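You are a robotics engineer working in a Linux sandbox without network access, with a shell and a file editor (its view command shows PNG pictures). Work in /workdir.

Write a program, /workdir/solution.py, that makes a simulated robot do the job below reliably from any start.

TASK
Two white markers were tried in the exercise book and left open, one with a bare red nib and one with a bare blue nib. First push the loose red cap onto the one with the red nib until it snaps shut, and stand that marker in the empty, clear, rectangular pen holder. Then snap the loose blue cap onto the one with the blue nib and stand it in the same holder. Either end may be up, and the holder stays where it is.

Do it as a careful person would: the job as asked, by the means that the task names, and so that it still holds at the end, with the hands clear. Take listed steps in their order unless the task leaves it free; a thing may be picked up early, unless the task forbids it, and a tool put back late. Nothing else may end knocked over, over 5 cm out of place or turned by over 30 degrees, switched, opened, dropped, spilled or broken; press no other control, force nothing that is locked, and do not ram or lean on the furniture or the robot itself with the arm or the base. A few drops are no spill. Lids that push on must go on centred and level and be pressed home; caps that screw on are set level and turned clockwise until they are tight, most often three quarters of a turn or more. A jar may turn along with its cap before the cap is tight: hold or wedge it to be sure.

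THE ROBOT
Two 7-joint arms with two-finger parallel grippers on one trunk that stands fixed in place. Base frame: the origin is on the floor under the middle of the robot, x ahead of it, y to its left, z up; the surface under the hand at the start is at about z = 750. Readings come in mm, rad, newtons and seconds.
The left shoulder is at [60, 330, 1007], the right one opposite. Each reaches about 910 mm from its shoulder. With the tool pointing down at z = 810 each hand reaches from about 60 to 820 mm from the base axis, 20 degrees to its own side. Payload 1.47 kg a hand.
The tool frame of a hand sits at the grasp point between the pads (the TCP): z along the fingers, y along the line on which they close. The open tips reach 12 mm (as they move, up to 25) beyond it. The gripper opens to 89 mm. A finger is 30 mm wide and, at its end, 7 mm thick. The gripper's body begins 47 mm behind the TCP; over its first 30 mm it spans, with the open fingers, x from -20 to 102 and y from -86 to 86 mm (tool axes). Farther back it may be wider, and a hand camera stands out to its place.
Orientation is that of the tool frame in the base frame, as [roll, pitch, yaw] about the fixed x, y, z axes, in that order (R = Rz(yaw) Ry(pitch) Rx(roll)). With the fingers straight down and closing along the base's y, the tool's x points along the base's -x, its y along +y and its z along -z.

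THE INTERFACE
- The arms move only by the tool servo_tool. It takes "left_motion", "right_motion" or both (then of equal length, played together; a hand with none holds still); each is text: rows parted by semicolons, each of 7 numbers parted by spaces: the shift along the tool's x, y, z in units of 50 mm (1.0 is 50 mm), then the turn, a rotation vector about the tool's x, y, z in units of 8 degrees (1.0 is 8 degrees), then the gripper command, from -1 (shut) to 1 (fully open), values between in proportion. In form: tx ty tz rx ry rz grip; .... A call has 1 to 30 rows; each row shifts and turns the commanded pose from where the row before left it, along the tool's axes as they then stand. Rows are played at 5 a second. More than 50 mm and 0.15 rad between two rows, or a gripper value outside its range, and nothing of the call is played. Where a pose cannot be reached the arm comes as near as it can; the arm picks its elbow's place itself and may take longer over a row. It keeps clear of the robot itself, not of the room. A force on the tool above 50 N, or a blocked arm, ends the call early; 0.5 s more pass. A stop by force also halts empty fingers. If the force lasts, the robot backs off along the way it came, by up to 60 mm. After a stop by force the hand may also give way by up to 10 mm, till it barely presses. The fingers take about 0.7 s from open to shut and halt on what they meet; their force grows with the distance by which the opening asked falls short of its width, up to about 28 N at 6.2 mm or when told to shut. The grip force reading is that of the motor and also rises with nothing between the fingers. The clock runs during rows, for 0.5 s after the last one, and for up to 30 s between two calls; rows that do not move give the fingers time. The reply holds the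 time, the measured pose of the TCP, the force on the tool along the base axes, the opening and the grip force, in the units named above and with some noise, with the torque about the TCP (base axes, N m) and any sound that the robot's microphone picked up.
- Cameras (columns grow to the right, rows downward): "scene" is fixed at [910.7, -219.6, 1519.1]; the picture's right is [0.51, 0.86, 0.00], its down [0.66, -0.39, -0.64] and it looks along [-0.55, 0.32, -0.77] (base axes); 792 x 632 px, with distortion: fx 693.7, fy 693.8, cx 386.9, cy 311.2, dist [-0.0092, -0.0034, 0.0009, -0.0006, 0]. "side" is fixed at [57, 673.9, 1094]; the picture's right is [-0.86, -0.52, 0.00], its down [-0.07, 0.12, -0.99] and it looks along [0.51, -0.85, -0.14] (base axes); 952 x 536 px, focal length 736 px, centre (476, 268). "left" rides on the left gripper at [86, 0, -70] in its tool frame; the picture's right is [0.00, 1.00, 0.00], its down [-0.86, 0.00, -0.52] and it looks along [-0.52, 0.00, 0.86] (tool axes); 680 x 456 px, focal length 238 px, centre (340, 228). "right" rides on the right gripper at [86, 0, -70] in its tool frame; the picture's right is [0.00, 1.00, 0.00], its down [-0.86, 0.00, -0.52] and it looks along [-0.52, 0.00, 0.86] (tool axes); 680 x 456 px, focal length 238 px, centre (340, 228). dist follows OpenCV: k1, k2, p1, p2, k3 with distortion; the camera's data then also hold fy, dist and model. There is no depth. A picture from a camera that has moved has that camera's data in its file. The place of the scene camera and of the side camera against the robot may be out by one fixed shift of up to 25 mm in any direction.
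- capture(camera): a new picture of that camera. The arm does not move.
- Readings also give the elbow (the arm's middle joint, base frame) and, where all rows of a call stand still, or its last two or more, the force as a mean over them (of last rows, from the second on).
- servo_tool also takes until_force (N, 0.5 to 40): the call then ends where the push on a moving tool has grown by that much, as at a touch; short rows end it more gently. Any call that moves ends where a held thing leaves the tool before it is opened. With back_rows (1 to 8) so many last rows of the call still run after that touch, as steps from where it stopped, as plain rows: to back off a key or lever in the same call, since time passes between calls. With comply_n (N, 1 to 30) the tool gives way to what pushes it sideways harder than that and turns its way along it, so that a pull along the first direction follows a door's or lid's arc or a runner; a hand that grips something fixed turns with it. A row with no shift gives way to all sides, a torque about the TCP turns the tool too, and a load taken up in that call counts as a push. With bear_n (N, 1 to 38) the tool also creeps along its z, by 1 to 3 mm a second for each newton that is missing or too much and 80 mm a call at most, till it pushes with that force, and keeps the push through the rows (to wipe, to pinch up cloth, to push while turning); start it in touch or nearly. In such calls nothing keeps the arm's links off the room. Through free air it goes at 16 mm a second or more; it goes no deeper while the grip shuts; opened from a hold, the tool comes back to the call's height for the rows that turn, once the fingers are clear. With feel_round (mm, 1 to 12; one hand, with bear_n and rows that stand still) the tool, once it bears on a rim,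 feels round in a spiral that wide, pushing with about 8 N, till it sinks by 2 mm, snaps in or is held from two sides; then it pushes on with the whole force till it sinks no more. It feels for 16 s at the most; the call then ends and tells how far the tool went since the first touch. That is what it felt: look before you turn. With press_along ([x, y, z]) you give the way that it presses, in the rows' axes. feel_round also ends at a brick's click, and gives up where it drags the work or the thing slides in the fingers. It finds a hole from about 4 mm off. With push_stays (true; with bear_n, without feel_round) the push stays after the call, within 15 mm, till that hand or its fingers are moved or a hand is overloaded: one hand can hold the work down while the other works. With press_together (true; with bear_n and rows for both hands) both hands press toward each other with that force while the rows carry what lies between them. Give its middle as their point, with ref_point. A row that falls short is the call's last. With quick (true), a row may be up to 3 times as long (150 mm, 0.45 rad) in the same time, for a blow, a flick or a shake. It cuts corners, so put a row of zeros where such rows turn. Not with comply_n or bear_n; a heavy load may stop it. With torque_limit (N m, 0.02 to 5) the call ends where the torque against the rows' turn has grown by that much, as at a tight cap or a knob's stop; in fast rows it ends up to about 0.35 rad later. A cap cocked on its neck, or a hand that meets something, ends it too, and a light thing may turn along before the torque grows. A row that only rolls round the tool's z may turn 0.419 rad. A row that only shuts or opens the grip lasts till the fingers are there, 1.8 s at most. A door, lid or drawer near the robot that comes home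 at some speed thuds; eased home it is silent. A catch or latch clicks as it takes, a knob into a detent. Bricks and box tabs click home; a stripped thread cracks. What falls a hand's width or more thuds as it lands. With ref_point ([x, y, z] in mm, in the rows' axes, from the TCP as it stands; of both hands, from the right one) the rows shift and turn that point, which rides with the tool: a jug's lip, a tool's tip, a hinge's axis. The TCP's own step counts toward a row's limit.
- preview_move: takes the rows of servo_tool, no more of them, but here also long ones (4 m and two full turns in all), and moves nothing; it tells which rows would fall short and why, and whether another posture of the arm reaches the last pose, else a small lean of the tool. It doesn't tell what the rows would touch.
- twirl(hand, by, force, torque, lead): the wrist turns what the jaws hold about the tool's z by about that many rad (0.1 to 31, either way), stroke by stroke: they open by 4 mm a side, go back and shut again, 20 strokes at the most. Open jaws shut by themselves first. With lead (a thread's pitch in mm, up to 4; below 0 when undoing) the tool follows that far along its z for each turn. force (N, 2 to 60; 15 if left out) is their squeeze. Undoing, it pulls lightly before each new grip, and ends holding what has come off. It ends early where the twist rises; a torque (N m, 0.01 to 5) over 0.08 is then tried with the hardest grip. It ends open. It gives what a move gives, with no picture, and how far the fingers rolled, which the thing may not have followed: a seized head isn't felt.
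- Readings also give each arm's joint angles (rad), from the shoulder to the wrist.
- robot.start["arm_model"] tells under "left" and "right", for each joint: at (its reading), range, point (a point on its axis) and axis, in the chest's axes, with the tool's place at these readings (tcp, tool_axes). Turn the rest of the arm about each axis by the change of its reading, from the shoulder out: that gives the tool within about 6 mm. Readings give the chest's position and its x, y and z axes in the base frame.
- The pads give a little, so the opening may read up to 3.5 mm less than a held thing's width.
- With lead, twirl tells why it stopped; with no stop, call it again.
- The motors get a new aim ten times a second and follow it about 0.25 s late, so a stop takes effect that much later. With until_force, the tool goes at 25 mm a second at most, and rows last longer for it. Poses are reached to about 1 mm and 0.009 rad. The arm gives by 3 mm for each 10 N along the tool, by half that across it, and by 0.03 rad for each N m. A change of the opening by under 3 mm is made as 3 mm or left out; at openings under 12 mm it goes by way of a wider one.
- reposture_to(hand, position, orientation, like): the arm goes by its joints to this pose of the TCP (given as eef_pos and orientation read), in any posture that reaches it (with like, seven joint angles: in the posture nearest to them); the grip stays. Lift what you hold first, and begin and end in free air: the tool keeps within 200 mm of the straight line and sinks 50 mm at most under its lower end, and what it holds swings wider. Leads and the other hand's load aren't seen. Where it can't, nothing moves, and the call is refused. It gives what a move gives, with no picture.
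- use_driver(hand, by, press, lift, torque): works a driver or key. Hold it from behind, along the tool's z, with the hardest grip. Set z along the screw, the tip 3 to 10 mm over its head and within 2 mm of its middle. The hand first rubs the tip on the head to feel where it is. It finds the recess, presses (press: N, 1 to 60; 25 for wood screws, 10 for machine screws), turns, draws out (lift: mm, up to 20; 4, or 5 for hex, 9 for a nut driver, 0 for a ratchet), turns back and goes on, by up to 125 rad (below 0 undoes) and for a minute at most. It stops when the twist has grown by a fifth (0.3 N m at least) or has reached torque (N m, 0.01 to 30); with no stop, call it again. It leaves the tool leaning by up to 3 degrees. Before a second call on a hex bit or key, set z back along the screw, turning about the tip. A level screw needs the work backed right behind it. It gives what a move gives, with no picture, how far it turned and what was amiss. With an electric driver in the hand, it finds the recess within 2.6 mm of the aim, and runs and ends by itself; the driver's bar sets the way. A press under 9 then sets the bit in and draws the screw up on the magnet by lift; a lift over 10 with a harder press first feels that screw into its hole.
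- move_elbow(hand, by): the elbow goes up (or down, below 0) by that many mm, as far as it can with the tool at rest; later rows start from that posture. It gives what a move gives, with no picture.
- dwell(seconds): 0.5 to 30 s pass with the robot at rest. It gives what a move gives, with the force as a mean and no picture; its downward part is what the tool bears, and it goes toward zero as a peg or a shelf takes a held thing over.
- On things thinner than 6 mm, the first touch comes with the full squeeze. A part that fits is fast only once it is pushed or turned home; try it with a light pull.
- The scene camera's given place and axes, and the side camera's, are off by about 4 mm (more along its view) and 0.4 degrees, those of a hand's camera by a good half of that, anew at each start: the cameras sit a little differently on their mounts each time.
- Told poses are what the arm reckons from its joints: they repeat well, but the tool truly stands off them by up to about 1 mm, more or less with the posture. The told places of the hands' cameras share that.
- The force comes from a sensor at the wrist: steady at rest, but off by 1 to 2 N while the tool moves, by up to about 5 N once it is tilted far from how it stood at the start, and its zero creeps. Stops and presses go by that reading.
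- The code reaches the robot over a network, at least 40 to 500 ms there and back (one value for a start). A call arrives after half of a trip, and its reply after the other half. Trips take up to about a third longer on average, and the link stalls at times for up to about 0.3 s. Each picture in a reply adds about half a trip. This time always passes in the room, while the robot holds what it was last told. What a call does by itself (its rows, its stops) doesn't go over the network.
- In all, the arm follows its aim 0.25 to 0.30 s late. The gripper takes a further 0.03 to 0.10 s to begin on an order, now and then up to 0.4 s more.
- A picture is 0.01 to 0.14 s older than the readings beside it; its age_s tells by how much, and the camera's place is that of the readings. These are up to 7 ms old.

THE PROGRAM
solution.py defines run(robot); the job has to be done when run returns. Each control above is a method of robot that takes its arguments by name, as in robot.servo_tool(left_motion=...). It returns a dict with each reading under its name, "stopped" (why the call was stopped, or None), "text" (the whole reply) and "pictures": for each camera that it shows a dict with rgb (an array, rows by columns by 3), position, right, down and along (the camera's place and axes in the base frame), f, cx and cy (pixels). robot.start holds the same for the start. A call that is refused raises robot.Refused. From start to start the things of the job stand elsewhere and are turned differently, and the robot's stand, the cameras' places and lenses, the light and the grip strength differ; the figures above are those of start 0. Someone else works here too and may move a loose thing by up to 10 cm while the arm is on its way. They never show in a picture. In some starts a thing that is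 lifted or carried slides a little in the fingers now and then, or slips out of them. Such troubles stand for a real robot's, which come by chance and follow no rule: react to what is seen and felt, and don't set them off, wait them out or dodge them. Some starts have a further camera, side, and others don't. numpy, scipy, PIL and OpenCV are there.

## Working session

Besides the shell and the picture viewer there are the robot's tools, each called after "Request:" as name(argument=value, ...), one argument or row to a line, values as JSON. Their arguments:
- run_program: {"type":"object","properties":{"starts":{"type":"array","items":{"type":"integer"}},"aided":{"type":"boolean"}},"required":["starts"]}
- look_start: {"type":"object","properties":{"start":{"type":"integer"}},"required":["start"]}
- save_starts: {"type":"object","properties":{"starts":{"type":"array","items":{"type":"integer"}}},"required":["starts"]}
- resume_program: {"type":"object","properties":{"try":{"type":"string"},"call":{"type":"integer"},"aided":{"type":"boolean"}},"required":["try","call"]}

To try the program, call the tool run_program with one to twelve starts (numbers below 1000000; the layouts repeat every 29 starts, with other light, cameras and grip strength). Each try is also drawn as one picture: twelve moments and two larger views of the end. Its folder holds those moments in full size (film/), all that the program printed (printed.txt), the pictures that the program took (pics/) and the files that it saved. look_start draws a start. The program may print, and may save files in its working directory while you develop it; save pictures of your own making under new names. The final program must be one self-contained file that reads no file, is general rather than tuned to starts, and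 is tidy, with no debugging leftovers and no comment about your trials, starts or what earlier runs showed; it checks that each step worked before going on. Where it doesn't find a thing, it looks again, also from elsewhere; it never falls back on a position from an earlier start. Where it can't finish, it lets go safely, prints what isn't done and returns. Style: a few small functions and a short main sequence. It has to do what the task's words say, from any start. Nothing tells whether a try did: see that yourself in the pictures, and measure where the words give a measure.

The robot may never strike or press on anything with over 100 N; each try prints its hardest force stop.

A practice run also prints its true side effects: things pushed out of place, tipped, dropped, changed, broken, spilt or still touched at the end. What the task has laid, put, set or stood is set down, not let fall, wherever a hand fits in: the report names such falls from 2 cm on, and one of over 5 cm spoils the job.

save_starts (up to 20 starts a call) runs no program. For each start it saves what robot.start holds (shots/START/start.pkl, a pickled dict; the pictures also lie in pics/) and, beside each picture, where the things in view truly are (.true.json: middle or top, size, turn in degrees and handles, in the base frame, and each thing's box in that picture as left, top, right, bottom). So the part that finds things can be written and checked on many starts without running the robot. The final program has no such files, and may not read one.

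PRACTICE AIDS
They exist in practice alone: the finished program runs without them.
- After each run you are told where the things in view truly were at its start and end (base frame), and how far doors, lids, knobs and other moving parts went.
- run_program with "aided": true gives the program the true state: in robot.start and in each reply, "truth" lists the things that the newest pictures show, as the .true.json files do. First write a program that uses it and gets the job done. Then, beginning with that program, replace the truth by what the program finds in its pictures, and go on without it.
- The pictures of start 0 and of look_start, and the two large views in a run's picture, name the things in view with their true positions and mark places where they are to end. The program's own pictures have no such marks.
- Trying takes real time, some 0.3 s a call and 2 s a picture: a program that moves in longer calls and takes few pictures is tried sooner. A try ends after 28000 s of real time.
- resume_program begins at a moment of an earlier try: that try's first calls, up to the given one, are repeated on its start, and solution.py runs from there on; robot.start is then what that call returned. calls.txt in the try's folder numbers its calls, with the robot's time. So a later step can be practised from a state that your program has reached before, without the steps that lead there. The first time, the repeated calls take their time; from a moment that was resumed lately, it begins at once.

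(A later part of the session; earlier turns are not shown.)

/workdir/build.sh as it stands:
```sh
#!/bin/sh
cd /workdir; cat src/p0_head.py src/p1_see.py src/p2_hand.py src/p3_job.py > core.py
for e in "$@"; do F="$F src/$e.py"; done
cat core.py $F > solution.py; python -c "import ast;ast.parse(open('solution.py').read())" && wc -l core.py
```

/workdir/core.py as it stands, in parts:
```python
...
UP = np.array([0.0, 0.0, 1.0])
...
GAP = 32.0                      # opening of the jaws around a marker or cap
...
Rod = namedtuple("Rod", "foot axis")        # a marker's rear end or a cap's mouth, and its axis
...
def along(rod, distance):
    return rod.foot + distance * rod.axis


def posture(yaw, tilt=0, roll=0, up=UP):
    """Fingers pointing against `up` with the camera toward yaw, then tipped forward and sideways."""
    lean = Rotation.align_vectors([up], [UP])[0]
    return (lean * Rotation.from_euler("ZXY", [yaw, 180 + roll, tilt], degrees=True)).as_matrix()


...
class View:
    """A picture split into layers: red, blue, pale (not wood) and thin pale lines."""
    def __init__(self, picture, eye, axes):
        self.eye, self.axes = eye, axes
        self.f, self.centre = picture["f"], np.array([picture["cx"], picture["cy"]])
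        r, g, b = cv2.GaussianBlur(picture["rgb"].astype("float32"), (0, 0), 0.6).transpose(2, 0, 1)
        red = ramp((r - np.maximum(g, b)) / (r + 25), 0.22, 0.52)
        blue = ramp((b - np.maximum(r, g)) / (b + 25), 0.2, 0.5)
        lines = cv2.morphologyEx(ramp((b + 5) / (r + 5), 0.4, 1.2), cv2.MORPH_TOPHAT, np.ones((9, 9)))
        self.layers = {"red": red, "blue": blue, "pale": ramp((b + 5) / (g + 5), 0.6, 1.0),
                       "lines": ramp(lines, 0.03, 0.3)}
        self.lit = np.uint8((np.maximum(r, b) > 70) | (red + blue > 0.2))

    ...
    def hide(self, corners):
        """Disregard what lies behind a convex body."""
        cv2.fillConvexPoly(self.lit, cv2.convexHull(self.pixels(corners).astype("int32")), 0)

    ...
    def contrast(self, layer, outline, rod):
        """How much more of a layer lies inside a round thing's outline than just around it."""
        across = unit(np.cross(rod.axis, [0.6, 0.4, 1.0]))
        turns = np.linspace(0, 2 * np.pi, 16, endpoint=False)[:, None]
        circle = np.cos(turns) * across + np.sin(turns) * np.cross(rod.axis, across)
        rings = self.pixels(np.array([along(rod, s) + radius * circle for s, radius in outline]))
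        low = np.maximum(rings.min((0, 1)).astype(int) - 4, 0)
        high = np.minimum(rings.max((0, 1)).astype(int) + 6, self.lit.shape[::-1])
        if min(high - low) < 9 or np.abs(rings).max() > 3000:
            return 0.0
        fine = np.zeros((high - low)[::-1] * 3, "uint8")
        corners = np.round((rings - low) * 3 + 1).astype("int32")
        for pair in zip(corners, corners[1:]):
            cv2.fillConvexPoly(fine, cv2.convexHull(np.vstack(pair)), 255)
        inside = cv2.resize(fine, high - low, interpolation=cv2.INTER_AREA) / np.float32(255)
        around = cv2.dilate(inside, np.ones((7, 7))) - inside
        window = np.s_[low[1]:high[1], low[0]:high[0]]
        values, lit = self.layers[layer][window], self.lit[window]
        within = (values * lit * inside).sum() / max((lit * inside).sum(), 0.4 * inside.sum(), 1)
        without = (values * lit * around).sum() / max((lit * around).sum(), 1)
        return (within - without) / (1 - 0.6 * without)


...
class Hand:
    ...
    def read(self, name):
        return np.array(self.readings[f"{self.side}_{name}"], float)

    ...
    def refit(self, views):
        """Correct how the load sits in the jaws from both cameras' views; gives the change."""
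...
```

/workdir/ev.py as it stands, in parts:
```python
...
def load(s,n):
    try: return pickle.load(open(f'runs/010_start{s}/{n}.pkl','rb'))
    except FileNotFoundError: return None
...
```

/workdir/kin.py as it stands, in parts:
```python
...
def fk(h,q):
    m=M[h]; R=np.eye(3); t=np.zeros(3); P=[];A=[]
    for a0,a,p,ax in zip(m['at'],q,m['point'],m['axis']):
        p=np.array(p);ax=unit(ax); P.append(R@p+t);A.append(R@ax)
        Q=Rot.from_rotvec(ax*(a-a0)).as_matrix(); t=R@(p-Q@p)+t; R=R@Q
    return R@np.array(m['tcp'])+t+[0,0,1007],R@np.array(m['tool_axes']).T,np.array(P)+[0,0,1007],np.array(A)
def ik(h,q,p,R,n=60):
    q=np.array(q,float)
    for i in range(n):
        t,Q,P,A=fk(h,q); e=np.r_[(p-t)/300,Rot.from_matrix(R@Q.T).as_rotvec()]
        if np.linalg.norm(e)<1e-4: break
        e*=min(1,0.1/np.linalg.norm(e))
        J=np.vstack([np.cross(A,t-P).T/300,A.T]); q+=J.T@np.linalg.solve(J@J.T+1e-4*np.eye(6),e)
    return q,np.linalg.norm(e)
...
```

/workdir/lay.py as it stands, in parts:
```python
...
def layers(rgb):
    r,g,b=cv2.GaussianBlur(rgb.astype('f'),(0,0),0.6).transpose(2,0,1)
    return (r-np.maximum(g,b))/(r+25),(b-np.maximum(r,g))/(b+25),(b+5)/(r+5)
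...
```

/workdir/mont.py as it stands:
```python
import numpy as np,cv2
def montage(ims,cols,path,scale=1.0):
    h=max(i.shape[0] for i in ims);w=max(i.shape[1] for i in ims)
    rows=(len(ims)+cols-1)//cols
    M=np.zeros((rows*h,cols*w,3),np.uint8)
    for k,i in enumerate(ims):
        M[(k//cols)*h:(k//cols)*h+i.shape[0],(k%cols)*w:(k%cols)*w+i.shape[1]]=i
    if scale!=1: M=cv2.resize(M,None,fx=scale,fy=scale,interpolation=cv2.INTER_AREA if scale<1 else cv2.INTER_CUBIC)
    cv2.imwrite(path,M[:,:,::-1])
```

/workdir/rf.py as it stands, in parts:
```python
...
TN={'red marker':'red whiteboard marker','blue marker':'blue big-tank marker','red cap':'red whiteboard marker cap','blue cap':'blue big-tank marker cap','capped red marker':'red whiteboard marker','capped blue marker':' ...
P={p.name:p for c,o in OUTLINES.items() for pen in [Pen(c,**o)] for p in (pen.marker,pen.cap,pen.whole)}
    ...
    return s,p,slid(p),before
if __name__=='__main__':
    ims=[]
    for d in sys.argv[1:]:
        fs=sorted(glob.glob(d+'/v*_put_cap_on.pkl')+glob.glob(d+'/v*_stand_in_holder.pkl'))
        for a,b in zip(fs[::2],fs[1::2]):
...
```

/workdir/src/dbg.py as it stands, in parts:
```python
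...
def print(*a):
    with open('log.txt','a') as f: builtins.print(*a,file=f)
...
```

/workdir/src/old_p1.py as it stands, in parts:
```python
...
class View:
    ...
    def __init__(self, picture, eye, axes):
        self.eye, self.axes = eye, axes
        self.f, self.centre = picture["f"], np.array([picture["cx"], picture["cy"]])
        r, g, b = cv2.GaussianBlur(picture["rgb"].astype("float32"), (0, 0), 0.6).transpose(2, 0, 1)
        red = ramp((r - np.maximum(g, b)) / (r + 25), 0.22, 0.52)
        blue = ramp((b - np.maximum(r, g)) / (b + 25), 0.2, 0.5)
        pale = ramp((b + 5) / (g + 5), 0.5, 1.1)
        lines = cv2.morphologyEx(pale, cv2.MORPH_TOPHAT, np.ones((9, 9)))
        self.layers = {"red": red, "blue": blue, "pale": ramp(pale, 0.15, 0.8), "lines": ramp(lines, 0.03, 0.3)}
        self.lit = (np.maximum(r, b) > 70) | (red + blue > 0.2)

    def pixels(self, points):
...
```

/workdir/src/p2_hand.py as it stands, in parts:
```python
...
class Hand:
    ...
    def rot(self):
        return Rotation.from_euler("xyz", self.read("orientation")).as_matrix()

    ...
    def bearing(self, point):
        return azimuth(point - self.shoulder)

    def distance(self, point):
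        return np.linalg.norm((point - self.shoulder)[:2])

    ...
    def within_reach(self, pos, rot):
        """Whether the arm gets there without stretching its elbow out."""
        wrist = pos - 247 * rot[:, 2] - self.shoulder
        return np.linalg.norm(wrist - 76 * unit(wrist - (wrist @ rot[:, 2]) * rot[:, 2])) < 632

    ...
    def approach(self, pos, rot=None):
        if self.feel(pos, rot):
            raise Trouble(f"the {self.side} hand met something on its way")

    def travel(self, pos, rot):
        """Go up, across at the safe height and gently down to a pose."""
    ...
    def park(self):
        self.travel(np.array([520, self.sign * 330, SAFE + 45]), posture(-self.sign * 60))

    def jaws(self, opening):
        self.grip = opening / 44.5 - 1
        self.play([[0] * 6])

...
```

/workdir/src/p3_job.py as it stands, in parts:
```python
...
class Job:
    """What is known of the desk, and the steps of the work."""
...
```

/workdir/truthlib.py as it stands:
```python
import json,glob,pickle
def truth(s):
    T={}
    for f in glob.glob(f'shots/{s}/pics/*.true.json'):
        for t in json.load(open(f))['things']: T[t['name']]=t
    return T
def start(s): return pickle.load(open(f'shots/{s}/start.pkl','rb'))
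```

```bash
cd /workdir; for s in 6; do echo == $s; cat runs/016_start$s/log.txt | cut -c1-220 | grep -v '^      v' | head -50; done; echo == 16; cat runs/016_start16/log.txt | cut -c1-220 | grep -v '^      v' | sed -n '7,60p'; echo == 24; grep -v '^      v' runs/016_start24/log.txt | grep -v 'found\|grab\|chose' | cut -c1-170; grep press runs/016_start18/log.txt
```

```text
== 6
  found pen holder [525.2 -69.6 750. ] err [0.2 0.4] 0
  found red marker [ 590.1 -200.   758. ] err [0.2 0.2 0. ] tilt 90/90 yaw 172/117.0
  chose right [ 492.  -187.   776.5] [ -7.5   0.  180. ] room 12
  grab right red marker 15.6 err [-2.   0.3  0. ] tilt 90/90 yaw 172/-97.0 t 55.3 call 27
  found red cap [550.6 149.8 750. ] err [ 0.6 -0.2  0. ] tilt 0/0 yaw 0/-90.0
  chose left [550.6 149.8 789. ] [-180.    0.  180.] room 95
  grab left red cap 14.8 err [1.4 0.9 0. ] tilt 0/0 yaw 0/-90.0 t 81.2 call 41
  chose right [425.1  62.7 850.8] [-108.1    0.   -90.2] room 28
    ! 102.9 None stopped in row 15 (right hand): the arm was blocked (forearm on something outside); the commanded pose is now the measured one
stopped in row 15 (right hand): the arm was blocked (forearm on something outside); the commanded pose is now the measured one
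  found pen holder [525.2 -69.6 750. ] err [0.2 0.4] 0
  chose right [425.1  62.7 850.8] [-108.1    0.   -90.2] room 28
    ! 129.6 None stopped in row 30 (right hand): the arm was blocked (forearm on something outside); the commanded pose is now the measured one
stopped in row 30 (right hand): the arm was blocked (forearm on something outside); the commanded pose is now the measured one
  found pen holder [525.6 -69.6 750. ] err [0.6 0.4] 0
  chose right [ 460.9 -116.9  850.8] [-89.9   0.  -90.2] room 17
  feel right True left [-0.1 -0.  19.8] foot [460.8 -97.5 753.8] F [0.1 0.5 0.8]
  refit red marker v10 score 0.64 [-2.4 -1.5  0.9] err [ 0.  -0.2  0.9] tilt 2/3 yaw -91/-90.0
  refit red cap v10 score 0.72 [-5.8  3.2 11.7] err [-3.1  2.7 -3.9] tilt 23/0 yaw 151/-119.0
    short left [ 460.9 -101.5  952.5] [-0.9  2.1  3.5] 0.4 [0.8, 1.09, -0.09, 0.37, 0.17, 2.1, 0.28]
  refit red marker v12 score 0.61 [-0.9 -0.4  0.2] err [-0.  -0.2 -0. ] tilt 2/3 yaw -91/-90.0
  refit red cap v12 score 0.57 [-3.   6.   7.4] err [-8.2  5.7 -5.4] tilt 14/24 yaw 157/-119.0
    short left [ 470.2 -107.5  956.2] [-10.4   6.6  -0.6] 15.2 [0.77, 1.07, 0.04, 0.4, 0.06, 2.08, 0.31]
    short left [ 470.2 -107.5  950.6] [-10.4   6.6   4.9] 15.2 [0.77, 1.07, 0.04, 0.4, 0.06, 2.08, 0.31]
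    short feel left [-11.1   7.4   6.7] [0.77, 1.07, 0.04, 0.41, 0.06, 2.08, 0.31]
  refit red marker v14 score 0.64 [ 0.9 -0.6  0.2] err [ 0.1 -0.3  0.9] tilt 3/3 yaw -91/-90.0
  refit red cap v14 score 0.60 [0.  0.  1.5] err [-9.4  5.6 -5.1] tilt 17/24 yaw 156/-119.0
    short left [ 484.1 -115.7  934.5] [-25.   15.6  21.1] 18.3 [0.77, 1.07, 0.04, 0.41, 0.06, 2.08, 0.31]
  feel left False left [-34.5  31.4  20.2] foot [432.  -71.3 876.2] F [ 0.2 -0.3 -0.3]
    ! 192.3 thud None
    short left [449.6 -84.3 956.5] [  0.    1.9 -42. ] 0.0 [0.73, 1.16, 0.15, 0.38, 0.01, 2.14, 0.33]
  feel left False left [-0.7  0.4 -0.2] foot  F [ 0.1 -0.2 -0.1]
  press False 29 [ 0.  -0.3 -0.1] [ 0.1 -0.3 -0.2] [0.1 0.  0. ] [-0.2  0.1 -0.1] [425.7 -70.7 941.4]
the left hand did not get hold of the red cap
  found pen holder [525.5 -70.8 750. ] err [ 0.5 -0.8] 0
  found red cap [422.3 -28.1 758. ] err [ 0.1 -0.   1. ] tilt 90/94 yaw -9/84.0
the left hand has no room
  found pen holder [525.4 -70.4 750. ] err [ 0.4 -0.4] 0
  found red cap [422.2 -28.3 758. ] err [0.1 0.3 1. ] tilt 90/94 yaw -7/84.0
the left hand has no room
  found pen holder [525.  -70.8 750. ] err [ 0.  -0.8] -0
  found red cap [422.3 -28.3 758. ] err [0.1 0.2 1. ] tilt 90/94 yaw -8/84.0
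the left hand has no room
  found pen holder [525.1 -70.4 750. ] err [ 0.1 -0.4] 0
  found red cap [422.6 -28.5 758. ] err [0.4 0.2 1. ] tilt 90/94 yaw -7/84.0
the left hand has no room
Not done: the red marker is not capped and standing in the holder.
Not done: the blue marker is not capped and standing in the holder.
  feel right True left [0.5 0.7 8. ] foot [ 590.9 -199.   760.7] F [-0.3 -0.2  0.7]
END t 324.4 calls 170
== 16
  grab left red cap 15.0 err [ 1.5 -0.5  0. ] tilt 0/0 yaw 0/-90.0 t 81.3 call 40
  chose right [481.9  47.1 835.5] [-114.3    0.   -90. ] room 23
  feel right True left [-0.8  0.1 20.2] foot [480.5  46.  754.2] F [ 1.8 -2.4  0. ]
  refit red marker v8 score 0.65 [-1.5 -1.1 -0.4] err [-0.5 -0.4  0.8] tilt 17/16 yaw 65/-119.0
  refit red cap v8 score 0.77 [-0.2  0.8 -1.9] err [ 0.  -2.  -0.8] tilt 14/16 yaw 53/-145.0
  feel left True left [0.7 1.5 7. ] foot [493.   72.9 864.7] F [ 0.9 -0.5  0.2]
  feel left True left [2.2 2.8 9.6] foot  F [-0.1  0.2  0.4]
    ! 149.9 snap None
  press True 23 [-0.5  5.9 22.1] [-0.8  6.5 23.9] [ 0.   6.6 23.7] [ 0.1 -0.2 -0.5] [499.6  93.4 937.9]
  grab left capped red marker 13.9 err [-0.2 -0.6  0.8] tilt 17/16 yaw 65/-118.0 t 160.9 call 87
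  chose left [ 576.2  -68.1 1074.3] [ 142.4    0.  -149.5] room 63
  refit capped red marker v10 score 0.51 [0.  1.9 0. ] err [ 0.5 -1.2 -1.1] tilt 0/0 yaw -166/-102.0
  feel left True left [-0.3 -1.3  7.7] foot [582.6 -74.8 751.7] F [-0.3 -0.1 -0.1]
  feel left False left [-0.   0.4  0.7] foot [582.9 -74.5 754.4] F [-0.4  0.  -0.8]
  found pen holder [564.2 -82.8 750. ] err [0.2 0.2] -0
  in holder [ 41.9  -0.4 135. ] [[595.0, -79.0, 824.0], 10] t 219.4
  found pen holder [564.6 -82.8 750. ] err [0.6 0.2] -0
  found blue marker [ 481.1 -178.7  759. ] err [0.7 1.2 0. ] tilt 90/90 yaw 88/86.0
  chose right [ 482.9 -117.6  779.7] [-102.5    0.  -164. ] room 3
  grab right blue marker 18.0 err [1.4 1.1 0. ] tilt 90/90 yaw 86/167.0 t 243.8 call 127
  found blue cap [480.9 119.6 750. ] err [0.9 0.6 0.5] tilt 0/0 yaw 0/-90.0
  chose left [480.9 119.6 789. ] [-180.    0.  180.] room 124
  grab left blue cap 19.7 err [ 1.2 -1.3  0.5] tilt 0/0 yaw 0/-91.0 t 269.5 call 141
  chose right [480.2 117.2 815.9] [-109.1    0.   -90. ] room 47
    ! 285.7 None stopped in row 25 (right hand): the arm was blocked (forearm on something outside); the commanded pose is now the measured one
stopped in row 25 (right hand): the arm was blocked (forearm on something outside); the commanded pose is now the measured one
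  found pen holder [563.9 -83.1 750. ] err [-0.1 -0.1] 0
  chose right [480.2 117.2 815.9] [-109.1    0.   -90. ] room 47
    ! 308.9 None stopped in row 23 (right hand): the arm was blocked (forearm on something outside); the commanded pose is now the measured one
stopped in row 23 (right hand): the arm was blocked (forearm on something outside); the commanded pose is now the measured one
  found pen holder [563.9 -82.8 750. ] err [-0.1  0.2] 0
  chose right [480.   79.8 815.9] [-111.5    0.   -90. ] room 39
    ! 331.5 None stopped in row 21 (right hand): the arm was blocked; the commanded pose is now the measured one
stopped in row 21 (right hand): the arm was blocked; the commanded pose is now the measured one
  found pen holder [563.8 -83.1 750. ] err [-0.2 -0.1] 0
  chose right [480.2 117.2 815.9] [-109.1    0.   -90. ] room 47
    ! 354.4 None stopped in row 22 (right hand): the arm was blocked (forearm on something outside); the commanded pose is now the measured one
stopped in row 22 (right hand): the arm was blocked (forearm on something outside); the commanded pose is now the measured one
  found pen holder [563.5 -83.1 750. ] err [-0.5 -0.1] 0
  chose right [480.   79.8 815.9] [-111.5    0.   -90. ] room 39
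    ! 377.9 None stopped in row 23 (right hand): the arm was blocked (forearm on something outside); the commanded pose is now the measured one
stopped in row 23 (right hand): the arm was blocked (forearm on something outside); the commanded pose is now the measured one
  found pen holder [564.2 -82.8 750. ] err [0.2 0.2] -0
  chose right [479.8  42.5 815.9] [-114.3    0.   -90. ] room 30
    ! 401.7 None stopped in row 25 (right hand): the arm was blocked (hand on something outside); the commanded pose is now the measured one
stopped in row 25 (right hand): the arm was blocked (hand on something outside); the commanded pose is now the measured one
  found pen holder [564.6 -82.8 750. ] err [0.6 0.2] 0
  chose right [480.2 117.2 815.9] [-109.1    0.   -90. ] room 47
    ! 425.6 None stopped in row 25 (right hand): the arm was blocked (hand on something outside); the commanded pose is now the measured one
stopped in row 25 (right hand): the arm was blocked (hand on something outside); the commanded pose is now the measured one
Not done: the blue marker is not capped and standing in the holder.
  feel right True left [ 0.5 -0.1  2.6] foot [ 469.9 -177.9  759.5] F [ 0.1 -0.7  0.2]
  feel left True left [ 0.3 -0.6  2.1] foot [481.6 120.  750.1] F [ 0.2 -0.1  0. ]
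END t 470.8 calls 217
== 24
  feel right True left [ 0.9  0.3 18.3] foot [527.6 -56.2 752.3] F [-0.9 -0.7  1.1]
  refit red marker v8 score 0.63 [-0.2 -1.1  0.2] err [-0.1 -0.1  1.6] tilt 0/0 yaw -78/-77.0
  refit red cap v8 score 0.69 [-2.8  2.6  4.8] err [-0.9 -0.4 -2.7] tilt 10/0 yaw 162/-107.0
  refit red marker v10 score 0.63 [-0.9  0.4  0. ] err [-0.2  0.3  0.7] tilt 0/0 yaw -76/-77.0
  refit red cap v10 score 0.67 [ 0.   0.9 -2.1] err [-1.1  0.5 -3.7] tilt 4/10 yaw -25/-107.0
  feel left True left [ 1.2 -0.8  4.3] foot [528.9 -57.7 864.5] F [-0.8  0.6  1.8]
  feel left True left [ 0.2 -0.8 12.8] foot  F [ 0.  -0.2  1. ]
    ! 150.5 snap None
  press True 24 [-1.9 -0.2 23.2] [-1.9 -0.6 24. ] [-2.7  1.7 24.9] [ 0.1 -0.3 -0.5] [526.9 -57.8 942.8]
  refit capped red marker v12 score 0.46 [-0.8  3.   0. ] err [ 1.   0.4 -1.7] tilt 0/1 yaw 89/-92.0
  feel left True left [ 0.3 -0.7  7.1] foot [638.1 -21.5 751.2] F [0.3 0.  0.7]
  feel left False left [-0.6  0.2  0.5] foot [637.6 -21.3 753.7] F [-0.1 -0.2 -0.1]
  in holder [ 15.1 -40.8 135. ] [[645.0, -31.0, 824.0], 9] t 219.2
  feel right True left [ 1.2 -0.5 17.7] foot [528.1 -56.9 751.8] F [-1.  -0.8  1.4]
  refit blue marker v21 score 0.69 [ 0.2 -0.4  0. ] err [ 0.1 -0.4  2.1] tilt 0/0 yaw -87/-89.0
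  refit blue cap v21 score 0.65 [-5.6  6.  11.7] err [-3.1  1.6 -5.5] tilt 23/0 yaw 150/-120.0
    short left [528.4 -57.7 958.3] [-4.1  3.2 -0.9] 3.7 [0.62, 1.06, 0.23, 0.42, -0.13, 2.01, 0.21]
    short feel left [-5.8  4.4 12.6] [0.64, 1.09, 0.16, 0.38, -0.07, 2.03, 0.2]
  refit blue marker v23 score 0.68 [-0.8  0.9  0. ] err [0.1 0.6 1.3] tilt 0/0 yaw -93/-89.0
  refit blue cap v23 score 0.73 [ 4.5 -5.6 -9.4] err [0.6 0.8 0.1] tilt 16/21 yaw -30/-120.0
  refit blue marker v25 score 0.68 [ 0.8 -0.9  0. ] err [-0.1 -0.7  2.1] tilt 0/0 yaw -93/-89.0
  refit blue cap v25 score 0.63 [-5.8  6.  12. ] err [-5.   2.  -5.4] tilt 24/4 yaw 150/-120.0
    short left [543.9 -67.  918.8] [-10.3   6.8   5.1] 8.8 [0.65, 1.11, 0.06, 0.42, 0.0, 1.95, 0.18]
  feel left False left [-17.1  13.2  11.7] foot [513.5 -46.4 848.3] F [ 0.2 -0.4  0. ]
    short left [526.8 -53.7 929.7] [  0.   -0.  -42.1] 0.0 [0.64, 1.18, 0.07, 0.4, 0.01, 1.97, 0.17]
  feel left False left [ 0.2 -0.4 -0.1] foot  F [ 0.3 -0.3  0.1]
  press False 29 [ 0.1 -0.2  0. ] [ 0.4 -0.4  0.1] [ 0.3 -0.3  0.2] [0.2 0.  0. ] [510.5 -44.7 916.1]
the left hand did not get hold of the blue cap
  feel left True left [ 1.1  0.2 15.3] foot [482.7 -30.7 749.3] F [ 0.  -0.5  0.2]
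  feel right True left [ 0.4 -0.4 18. ] foot [481.9 -31.2 752. ] F [-0.9 -0.9  1.2]
  refit blue marker v33 score 0.69 [-0.2  0.4  0. ] err [-0.1  0.   1.8] tilt 0/0 yaw 24/-84.0
  refit blue cap v33 score 0.65 [-5.8  5.2 12.4] err [-3.7  2.7 -5.6] tilt 25/0 yaw 156/-144.0
  refit blue marker v35 score 0.66 [-1.1  0.6 -0.2] err [-0.2  0.2  0.7] tilt 0/0 yaw 82/-84.0
  refit blue cap v35 score 0.57 [ 0.   1.1 -1.7] err [-5.7  3.3 -4.6] tilt 3/25 yaw -19/-142.0
  feel left True left [ 0.8 -0.2  8.1] foot [482.5 -30.9 844.8] F [ 0.3 -0.1 -0.2]
  feel left True left [ 0.5 -0.3  9.7] foot  F [-0.2  0.2  0.5]
    ! 530.2 snap None
  press True 21 [-2.3  2.  21.5] [-2.8  2.  23. ] [-2.9  3.2 23.3] [ 0.   0.3 -0.8] [480.3 -28.4 922.5]
  refit capped blue marker v37 score 0.60 [ 0.2  2.2 -0.2] err [ 0.3 -1.  -0.9] tilt 0/0 yaw 42/-87.0
  feel left True left [-0.8 -0.   8.1] foot [643.8  18.4 752.1] F [-0.3  0.1  0.6]
  feel left False left [-0.1  0.2 -0.2] foot [642.8  19.2 753.7] F [ 0.   0.  -0.1]
  in holder [ -7.   31.8 113.5] [[636.0, 28.0, 814.0], 9] t 602.0
END t 604.9 calls 335
  press True 17 [-1.7  0.7 15.5] [-1.6  0.7 16.7] [-2.9  1.5 17.3] [ 0.3  0.6 -0.1] [621.3  69.6 942.4]
  press True 20 [-2.   1.6 20.7] [-2.   1.5 21. ] [-1.7  1.6 20.8] [ 0.4  0.2 -0.1] [528.8 -27.1 921.9]
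```

```bash
cd /workdir && python rf.py runs/016_start24 | cut -c7-170
```

```text
v08_l_put_cap_on.pkl red marker 0.63 [-0.2 -1.1  0.4] err [-0.1 -0.1  1.6] was [-0.2  0.5  1.8] tilt 0/0 [['0.82', '0.52', '0.36'], ['0.75', '0.43', '0.60']]
v08_l_put_cap_on.pkl red cap 0.72 [-0.6  1.7 -3.1] err [ 1.3 -1.1 -1.8] was [ 1.8 -1.3 -0.1] tilt 3/0 [['0.73'], ['0.72']]
v10_l_put_cap_on.pkl red marker 0.63 [-0.9  0.4  0. ] err [-0.2  0.3  0.7] was [-0.1 -0.1  1.6] tilt 0/0 [['0.78', '0.58', '0.41'], ['0.75', '0.38', '0.61']]
v10_l_put_cap_on.pkl red cap 0.66 [ 0.   0.9 -3.8] err [-1.1  0.5 -3.7] was [-1.   0.5 -2.8] tilt 4/10 [['0.70'], ['0.63']]
_stand_in_holder.pkl capped red marker 0.45 [-0.8  3.  -0.8] err [ 0.2  0.8 -1.7] was [0.1 0.9 1.2] tilt 1/1 [['0.09', '0.51'], ['0.51', '0.73']]
v21_l_put_cap_on.pkl blue marker 0.69 [ 0.2 -0.4  0. ] err [ 0.1 -0.4  2.1] was [0.1 0.  1.9] tilt 0/0 [['0.79', '0.61', '0.39'], ['0.76', '0.64', '0.76']]
v21_l_put_cap_on.pkl blue cap 0.62 [-3.   3.8  3.5] err [-0.8  0.3 -3.2] was [ 1.8 -1.2  0.5] tilt 3/0 [['0.80'], ['0.46']]
v23_l_put_cap_on.pkl blue marker 0.68 [-0.8  0.9  0. ] err [0.1 0.6 1.3] was [ 0.1 -0.4  2.1] tilt 0/0 [['0.74', '0.61', '0.45'], ['0.75', '0.61', '0.77']]
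v23_l_put_cap_on.pkl blue cap 0.71 [ 0.  -2.4 -3. ] err [-4.1  3.4 -1.2] was [-4.9  3.9 -3.5] tilt 1/21 [['0.71'], ['0.71']]
v25_l_put_cap_on.pkl blue marker 0.67 [ 0.8 -0.9  0. ] err [-0.1 -0.7  2.1] was [-0.1  0.3  1.3] tilt 0/0 [['0.75', '0.63', '0.30'], ['0.76', '0.64', '0.76']]
v25_l_put_cap_on.pkl blue cap 0.60 [-3.   3.2  5. ] err [-2.4  0.5 -2.8] was [ 0.4 -1.1  0.2] tilt 5/4 [['0.77'], ['0.46']]
v33_l_put_cap_on.pkl blue marker 0.68 [-0.2  0.4  0. ] err [-0.1  0.   1.8] was [-0.1 -0.4  2. ] tilt 0/0 [['0.79', '0.61', '0.34'], ['0.77', '0.64', '0.74']]
v33_l_put_cap_on.pkl blue cap 0.63 [-3.4  4.9 11. ] err [-1.4  1.7 -5.3] was [ 1.6  0.2 -0.4] tilt 11/0 [['0.76'], ['0.54']]
v35_l_put_cap_on.pkl blue marker 0.66 [-1.1  0.6 -0.4] err [-0.2  0.2  0.7] was [-0.1 -0.   1.8] tilt 0/0 [['0.74', '0.44', '0.56'], ['0.76', '0.59', '0.74']]
v35_l_put_cap_on.pkl blue cap 0.56 [ 0.   1.1 -3.4] err [-5.7  3.3 -4.6] was [-5.3  3.1 -3.6] tilt 3/25 [['0.69'], ['0.43']]
_stand_in_holder.pkl capped blue marker 0.59 [ 0.2  2.1 -0.4] err [ 0.2 -1.  -0.8] was [-0.6 -0.5  0.8] tilt 0/0 [['0.17', '0.84'], ['0.58', '0.80']]
```

View /workdir/v/a.png

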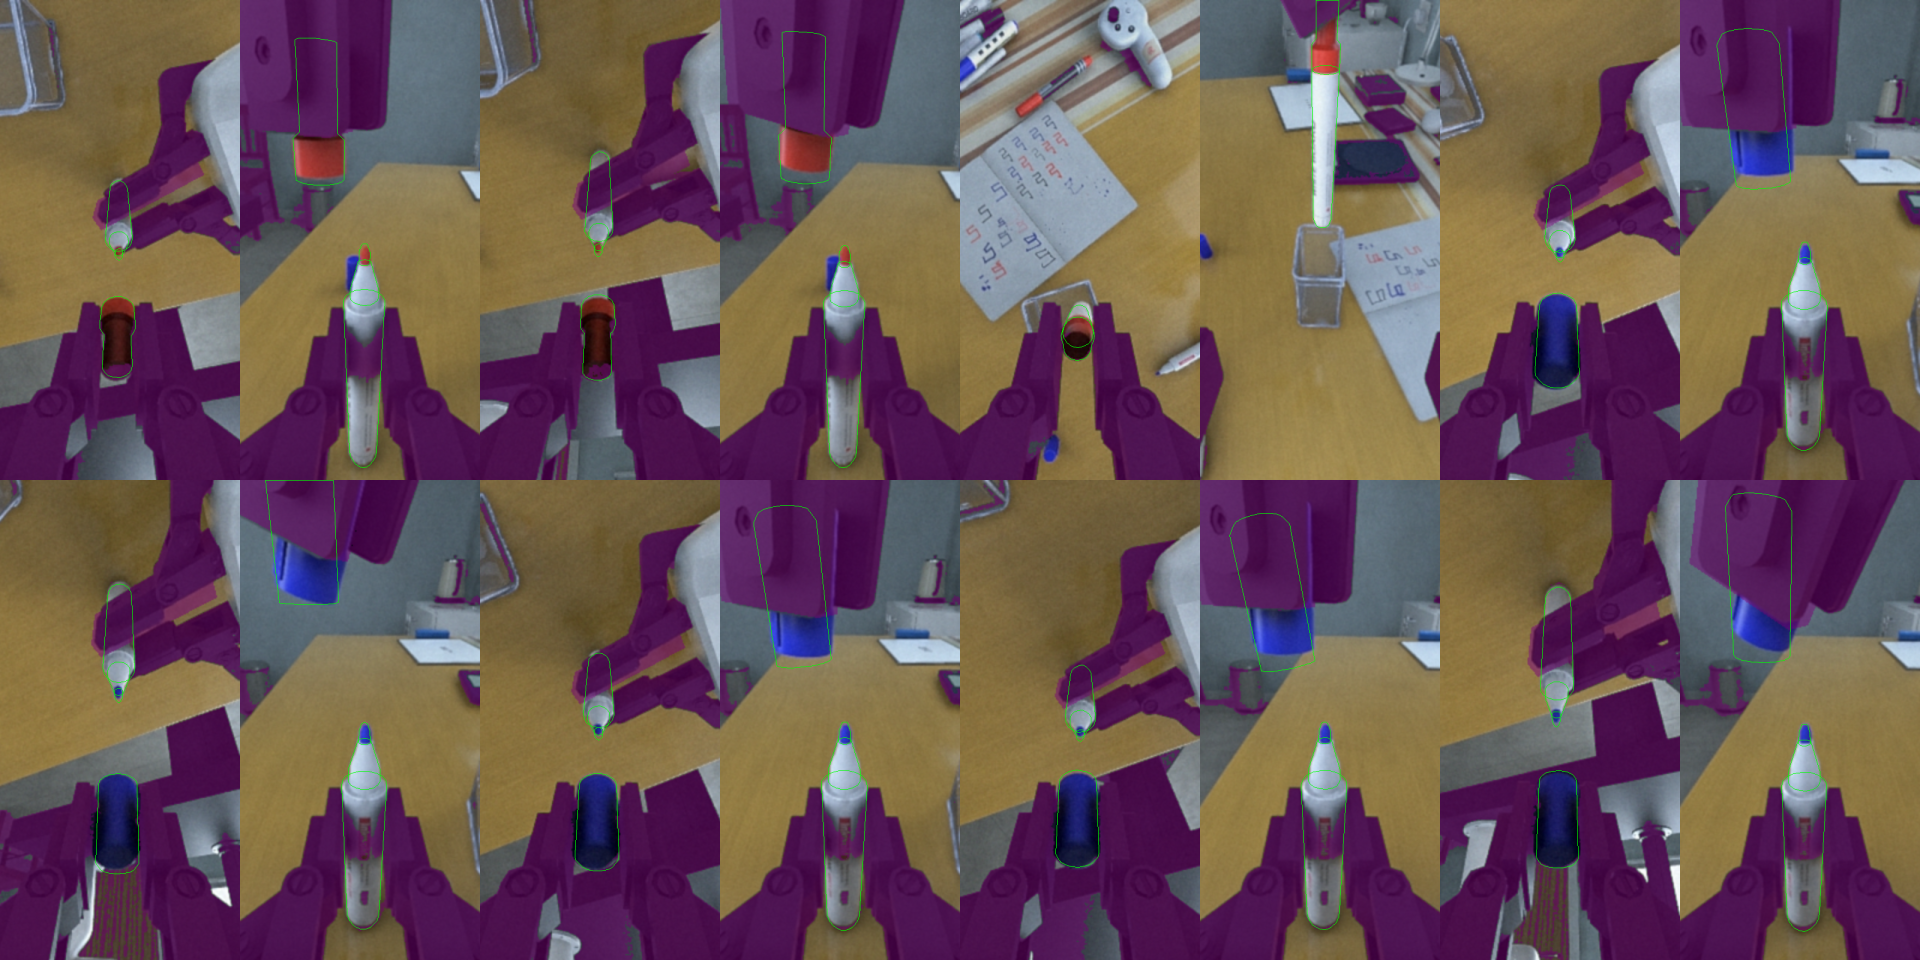

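```bash
cd /workdir && python - <<'E'
p=open('src/p1_see.py').read()
p=p.replace('''        self.lit = np.uint8((np.maximum(r, b) > 70) | (red + blue > 0.2))''','''        self.lit = (np.maximum(r, b) > 70) | (red + blue > 0.2)
        self.shown = np.ones(r.shape, "uint8")''')
p=p.replace("cv2.fillConvexPoly(self.lit, cv2","cv2.fillConvexPoly(self.shown, cv2")
p=p.replace('''        values, lit = self.layers[layer][window], self.lit[window]
        within = (values * lit * inside).sum() / max((lit * inside).sum(), 0.4 * inside.sum(), 1)
''','''        values, shown = self.layers[layer][window], self.shown[window]
        lit = self.lit[window] * shown
        within = (values * lit * inside).sum() / max((lit * inside).sum(), 0.4 * (shown * inside).sum(), 1)
''')
open('src/p1_see.py','w').write(p)
E
./build.sh dbg
cat > rf2.py <<'E'
import sys,glob,pickle
from multiprocessing import Pool
import numpy as np
import core as C
from core import *
from rf import TN,P
class H(Hand):
    def __init__(s,pos,rot,name,load): s._p,s._r,s.piece,s.load,s.side=pos,rot,P[name],Rod(*load),'x'
    pos=property(lambda s:s._p); rot=property(lambda s:s._r)
def one(ab):
    a,b=ab; D=[pickle.load(open(f,'rb')) for f in ab]; out=[]
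    views=[View(x['pic'],x['eye'],x['axes']) for x in D]
    for h in D[0]['hands']:
        if not h[2]: continue
        hand=H(*h); before=hand.carried; name=h[2]
        try: ch=hand.refit(views)
        except Trouble: ch=-1
        rod=hand.carried; t=D[1]['T'][TN[name]]; L=hand.piece.length if 'capped' not in name else (141 if 'red' in name else 120)
        tilt=lambda r:np.degrees(np.arccos(min(1,r.axis[2])))
        out.append((a[5:].replace('_put_cap_on.pkl','').replace('_stand_in_holder.pkl',''),name,ch,along(rod,L/2)-t['centre'],along(before,L/2)-t['centre'],tilt(rod),tilt(before),t['tilt']))
    return out
if __name__=='__main__':
    jobs=[]
    for d in sys.argv[1:]:
        fs=sorted(glob.glob(d+'/v*_put_cap_on.pkl')+glob.glob(d+'/v*_stand_in_holder.pkl')); jobs+=list(zip(fs[::2],fs[1::2]))
    R=[r for o in Pool(2).map(one,jobs) for r in o]
    for nm in P:
        E=np.array([r[3] for r in R if r[1]==nm]); T=np.array([abs(r[5]-r[7]) for r in R if r[1]==nm])
        print(nm,len(E),'xy median %.1f z mean %.1f tilt median %.1f'%(np.median(np.linalg.norm(E[:,:2],axis=1)),E[:,2].mean(),np.median(T)))
    for r in R:
        if r[2]<0 or np.linalg.norm(r[3])>3.5 or abs(r[5]-r[7])>6: print(r[0],r[1],'ch %.1f'%r[2],r[3],'was',r[4],'tilt %.0f was %.0f true %s'%r[5:])
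E
time python rf2.py runs/013_* runs/014_* runs/016_*
```

```text
783 core.py
red marker 30 xy median 0.6 z mean 1.1 tilt median 0.5
red cap 30 xy median 1.8 z mean -0.5 tilt median 1.3
capped red marker 13 xy median 0.9 z mean -2.1 tilt median 0.2
blue marker 19 xy median 0.6 z mean 0.8 tilt median 0.3
blue cap 19 xy median 1.9 z mean -0.0 tilt median 1.7
capped blue marker 11 xy median 0.9 z mean -0.8 tilt median 0.3
013_start7/v10_l capped red marker ch 3.9 [ 0.1  1.5 -3.7] was [0.2 1.4 0.2] tilt 0 was 0 true 0
014_start20/v21_l blue cap ch 3.6 [-1.7  1.2 -0.9] was [-2.7  2.  -4.1] tilt 7 was 5 true 15
014_start23/v11_l red cap ch 5.2 [-0.8  0.6 -1.5] was [ 1.5 -0.6  1.1] tilt 7 was 0 true 1
014_start9/v10_l capped red marker ch 5.0 [-0.1  0.3 -5.2] was [-0.1  0.4 -0.1] tilt 0 was 0 true 0
014_start9/v21_l blue cap ch 5.4 [-1.6  1.6 -0.7] was [-4.9  3.5 -2.8] tilt 6 was 0 true 18
real	0m42.299s
user	1m17.277s
sys	0m0.422s
```

```bash
cd /workdir && cat > src/x_reach.py <<'E'

def run(robot):
    j=Job(robot); h=j.steady
    for hand in j.hands: hand.park()
    h.jaws(GAP)
    with open('log.txt','w') as f:
        for spot in ([400,-60],[445,-139],[480,0],[430,80],[560,40],[620,100]):
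          for turn in (36,48,60,84):
            s=np.array(spot+[880.]); rot=posture(h.bearing(s)+turn,90); pos=s-18*rot[:,2]
            if not h.within_reach(pos,rot) or h.distance(pos-247*rot[:,2])<290: continue
            try:
                h.travel(pos,rot); print(*spot,turn,*h.read('joint angles'),*h.read('elbow'),*h.pos,file=f)
                h.park()
            except Trouble as t: print('#',t,file=f)
E
./build.sh x_reach
```

```text
783 core.py
```

Request:
run_program(
  starts=[18],
  aided=true,
)

```text
start 18: the program ran to its end; ended at 366 s after 130 calls; force stops 0; side effects: none; picture: runs/017_start18/film.png
truly, at the start (base frame, mm): red whiteboard marker middle [620.0, -191.0, 758.0], turned 117.0 degrees; pen holder middle [672.0, 238.0, 801.0], turned -102.0 degrees; blue big-tank marker middle [533.0, -120.0, 759.0], turned 86.0 degrees; blue big-tank marker cap middle [530.0, 119.0, 769.0], turned -90.0 degrees
truly, at the end (base frame, mm): red whiteboard marker middle [620.0, -191.0, 758.0], turned 117.0 degrees; pen holder middle [672.0, 238.0, 801.0], turned -102.0 degrees; blue big-tank marker middle [533.0, -120.0, 759.0], turned 86.0 degrees; blue big-tank marker cap middle [530.0, 119.0, 769.0], turned -90.0 degrees; red whiteboard marker cap middle [650.0, 150.0, 768.0], turned -90.0 degrees; right desk drawer middle [629.0, -220.0, 652.0], slid to 0.0 (shut 0.0, open 320.0); left desk drawer middle [629.0, 500.0, 652.0], slid to 0.0 (shut 0.0, open 320.0); charging pad middle [750.0, -535.0, 754.0], turned -90.0 degrees; desk scale middle [856.0, 329.0, 759.0], turned -98.0 degrees
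truly, parts that move: right desk drawer slides from 0 (shut) to 320 (open) mm: 0 at the start, 0 to 0 on the way, 0 at the end; left desk drawer slides from 0 (shut) to 320 (open) mm: 0 at the start, 0 to 0 on the way, 0 at the end; exercise book cover turns from 180 (shut) to 0 (open) degrees: 0 at the start, 0 to 0 on the way, 0 at the end
```

```bash
cd /workdir && python - <<'E' 2>&1 | tail -40
import numpy as np
from kin import fk,ik
np.set_printoptions(precision=2,suppress=True,linewidth=200)
for l in open('runs/017_start18/log.txt'):
    if l[0]=='#': print(l); continue
    v=np.array(l.split(),float); q=v[3:10]; t,R,P,A=fk('right',q)
    # J6 centre: closest point between axes 5 and 6
    def meet(P,A,i,j):
        s=np.linalg.lstsq(np.column_stack([A[i],-A[j]]),P[j]-P[i],rcond=None)[0]; return P[i]+s[0]*A[i]
    c=meet(P,A,4,5); q2,e=ik('right',q,t-[0,0,64],R); t2,R2,P2,A2=fk('right',q2); c2=meet(P2,A2,4,5)
    print(v[:3].astype(int),q,'elbow',v[10:13].round(),'J6 dz %.0f low %.0f'%(c[2]-t[2],c2[2]-t2[2]),'ax6',A2[5],'ax5',A2[4])
E
```

```text
[400 -60  48] [ 0.55  0.38 -0.52  2.56  1.73  1.72 -2.88] elbow [ 203. -274. 1262.] J6 dz 74 low 76 ax6 [ 0.99 -0.06  0.14] ax5 [ 0.12 -0.25 -0.96]
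[400 -60  60] [ 0.42  0.48 -0.42  2.37  1.53  1.78 -2.83] elbow [ 231. -277. 1245.] J6 dz 73 low 75 ax6 [0.97 0.15 0.19] ax5 [ 0.22 -0.21 -0.95]
[400 -60  84] [ 0.3   0.67 -0.27  1.97  1.21  1.93 -2.73] elbow [ 276. -278. 1205.] J6 dz 70 low 73 ax6 [0.8  0.51 0.32] ax5 [ 0.43 -0.11 -0.9 ]
[ 445 -139   48] [ 0.48  0.41 -0.67  2.58  1.76  1.78 -2.88] elbow [ 213. -287. 1259.] J6 dz 73 low 75 ax6 [ 0.95 -0.27  0.14] ax5 [ 0.04 -0.35 -0.94]
[ 445 -139   60] [ 0.34  0.5  -0.56  2.39  1.56  1.84 -2.84] elbow [ 239. -296. 1243.] J6 dz 73 low 75 ax6 [ 0.98 -0.06  0.18] ax5 [ 0.15 -0.33 -0.93]
[ 445 -139   84] [ 0.17  0.68 -0.37  1.98  1.24  1.98 -2.75] elbow [ 282. -310. 1204.] J6 dz 71 low 73 ax6 [0.9  0.33 0.29] ax5 [ 0.38 -0.26 -0.89]
[480   0  36] [ 0.66  0.43 -0.42  2.45  2.14  1.55 -2.8 ] elbow [ 204. -245. 1253.] J6 dz 73 low 75 ax6 [ 0.94 -0.25  0.25] ax5 [ 0.21 -0.16 -0.96]
[480   0  48] [ 0.53  0.52 -0.37  2.29  1.89  1.63 -2.74] elbow [ 231. -252. 1238.] J6 dz 70 low 73 ax6 [ 0.95 -0.07  0.3 ] ax5 [ 0.28 -0.14 -0.95]
[480   0  60] [ 0.45  0.62 -0.34  2.09  1.69  1.73 -2.67] elbow [ 257. -253. 1216.] J6 dz 68 low 71 ax6 [0.92 0.13 0.36] ax5 [ 0.38 -0.13 -0.92]
[480   0  84] [ 0.32  0.87 -0.21  1.61  1.36  1.93 -2.54] elbow [ 307. -261. 1158.] J6 dz 62 low 65 ax6 [0.73 0.46 0.51] ax5 [ 0.58 -0.02 -0.81]
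[430  80  36] [ 0.86  0.46 -0.43  2.4   2.18  1.54 -2.78] elbow [ 189. -212. 1248.] J6 dz 72 low 74 ax6 [ 0.96 -0.11  0.28] ax5 [ 0.26 -0.12 -0.96]
[430  80  48] [ 0.74  0.55 -0.39  2.23  1.92  1.64 -2.71] elbow [ 217. -213. 1231.] J6 dz 69 low 72 ax6 [0.94 0.1  0.33] ax5 [ 0.34 -0.09 -0.94]
[430  80  60] [ 0.65  0.67 -0.36  2.03  1.72  1.74 -2.65] elbow [ 245. -211. 1207.] J6 dz 66 low 69 ax6 [0.88 0.28 0.39] ax5 [ 0.43 -0.06 -0.9 ]
[430  80  84] [ 0.5   0.92 -0.22  1.53  1.4   1.94 -2.5 ] elbow [ 297. -214. 1145.] J6 dz 59 low 62 ax6 [0.63 0.55 0.55] ax5 [ 0.61  0.09 -0.79]
[560  40  36] [ 0.64  0.58 -0.36  2.17  2.23  1.46 -2.69] elbow [ 232. -223. 1225.] J6 dz 69 low 71 ax6 [ 0.89 -0.28  0.37] ax5 [ 0.36 -0.09 -0.93]
[560  40  48] [ 0.56  0.68 -0.35  2.    2.    1.57 -2.6 ] elbow [ 258. -228. 1205.] J6 dz 65 low 68 ax6 [ 0.89 -0.09  0.44] ax5 [ 0.43 -0.09 -0.9 ]
[560  40  60] [ 0.45  0.8  -0.3   1.77  1.79  1.68 -2.52] elbow [ 287. -239. 1176.] J6 dz 62 low 65 ax6 [0.85 0.1  0.52] ax5 [ 0.52 -0.06 -0.85]
[560  40  84] [ 0.29  1.11 -0.18  1.17  1.48  1.92 -2.31] elbow [ 336. -257. 1091.] J6 dz 51 low 54 ax6 [0.61 0.36 0.7 ] ax5 [ 0.74  0.05 -0.67]
[620 100  36] [ 0.61  0.74 -0.26  1.84  2.26  1.32 -2.59] elbow [ 260. -205. 1189.] J6 dz 66 low 69 ax6 [ 0.85 -0.25  0.46] ax5 [ 0.49  0.05 -0.87]
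[620 100  48] [ 0.51  0.84 -0.23  1.66  2.02  1.43 -2.48] elbow [ 287. -218. 1163.] J6 dz 61 low 64 ax6 [ 0.83 -0.07  0.56] ax5 [ 0.56  0.06 -0.83]
[620 100  60] [ 0.41  0.98 -0.19  1.4   1.81  1.56 -2.36] elbow [ 313. -229. 1126.] J6 dz 54 low 57 ax6 [0.75 0.1  0.66] ax5 [ 0.65  0.09 -0.75]
```

```bash
cd /workdir && python -c "
from truthlib import *
print(start(0)['arm_model']['right']['range'])"; cat > src/x_reach.py <<'E'

def run(robot):
    j=Job(robot); h=j.steady
    for hand in j.hands: hand.park()
    h.jaws(GAP)
    with open('log.txt','w') as f:
        for spot,turn in (([400,-60],48),([400,-60],60),([420,-120],48),([420,-120],60),([440,-40],48),([480,0],36),([430,80],36),([480,117],36),([480,117],24),([480,60],30),([530,7],24),([530,7],36)):
            s=np.array(spot+[900.]); rot=posture(h.bearing(s)+turn,90); pos=s-18*rot[:,2]
            try:
                h.travel(pos,rot)
                for dz in (0,40,70):
                    if h.read('elbow')[2]<1100: break
                    h.approach(pos-dz*UP,rot); print(*spot,turn,900-dz,h.read('joint angles'),h.read('elbow'),file=f)
                else:
                    h.park(); continue
                print(*spot,turn,'LOW',h.read('joint angles'),h.read('elbow'),file=f); h.park()
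            except Trouble as t: print('#',t,file=f); h.park()
E
./build.sh x_reach
```

```text
[[-3.05433, 3.05433], [-2.02458, 2.05949], [-3.05433, 3.05433], [-0.05236, 3.15905], [-3.05433, 3.05433], [-1.65806, 3.10669], [-3.05433, 3.05433]]
783 core.py
```

Request:
run_program(
  starts=[11],
  aided=true,
)

```text
start 11: the program ran to its end; ended at 256 s after 111 calls; force stops 0; side effects: none; picture: runs/018_start11/film.png
truly, at the start (base frame, mm): red whiteboard marker middle [520.0, -141.0, 758.0], turned 117.0 degrees; pen holder middle [499.0, 278.0, 801.0], turned -150.0 degrees; blue big-tank marker middle [433.0, -70.0, 759.0], turned 86.0 degrees; blue big-tank marker cap middle [430.0, 169.0, 769.0], turned -90.0 degrees; red whiteboard marker cap middle [550.0, 200.0, 768.0], turned -90.0 degrees
truly, at the end (base frame, mm): red whiteboard marker middle [520.0, -141.0, 758.0], turned 117.0 degrees; pen holder middle [499.0, 278.0, 801.0], turned -150.0 degrees; blue big-tank marker middle [433.0, -70.0, 759.0], turned 86.0 degrees; red whiteboard marker cap middle [550.0, 200.0, 768.0], turned -90.0 degrees; scale tare key middle [673.0, 335.0, 766.0], slid to -0.0 (shut 0.0, open 2.0); blue big-tank marker cap middle [430.0, 169.0, 769.0], turned -90.0 degrees; scale power key middle [688.0, 446.0, 766.0], slid to -0.0 (shut 0.0, open 2.0); charging pad middle [650.0, -485.0, 754.0], turned -90.0 degrees; desk scale middle [756.0, 379.0, 759.0], turned -98.0 degrees; charging pad lead middle [750.0, -529.0, 752.0]; exercise book's left page middle [739.0, 99.0, 754.0], its own corners [[627.0, 154.0, 753.0], [644.0, 17.0, 752.0], [852.0, 44.0, 752.0], [835.0, 180.0, 756.0]], 100% lying open; exercise book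 cover middle [740.0, 97.0, 752.0], turned to 0.0 degrees (shut 180.0, open 0.0); game controller middle [862.0, -237.0, 768.0], turned -90.0 degrees; exercise book's right page middle [757.0, -40.0, 754.0], its own corners [[644.0, 15.0, 752.0], [661.0, -121.0, 754.0], [870.0, -95.0, 753.0], [852.0, 42.0, 752.0]], 100% lying open; exercise book middle [757.0, -41.0, 752.0], turned -83.0 degrees
truly, parts that move: scale tare key slides from 0 (shut) to 2 (open) mm: -0 at the start, -0 to -0 on the way, -0 at the end; scale power key slides from 0 (shut) to 2 (open) mm: -0 at the start, -0 to -0 on the way, -0 at the end; exercise book cover turns from 180 (shut) to 0 (open) degrees: 0 at the start, 0 to 0 on the way, 0 at the end
```

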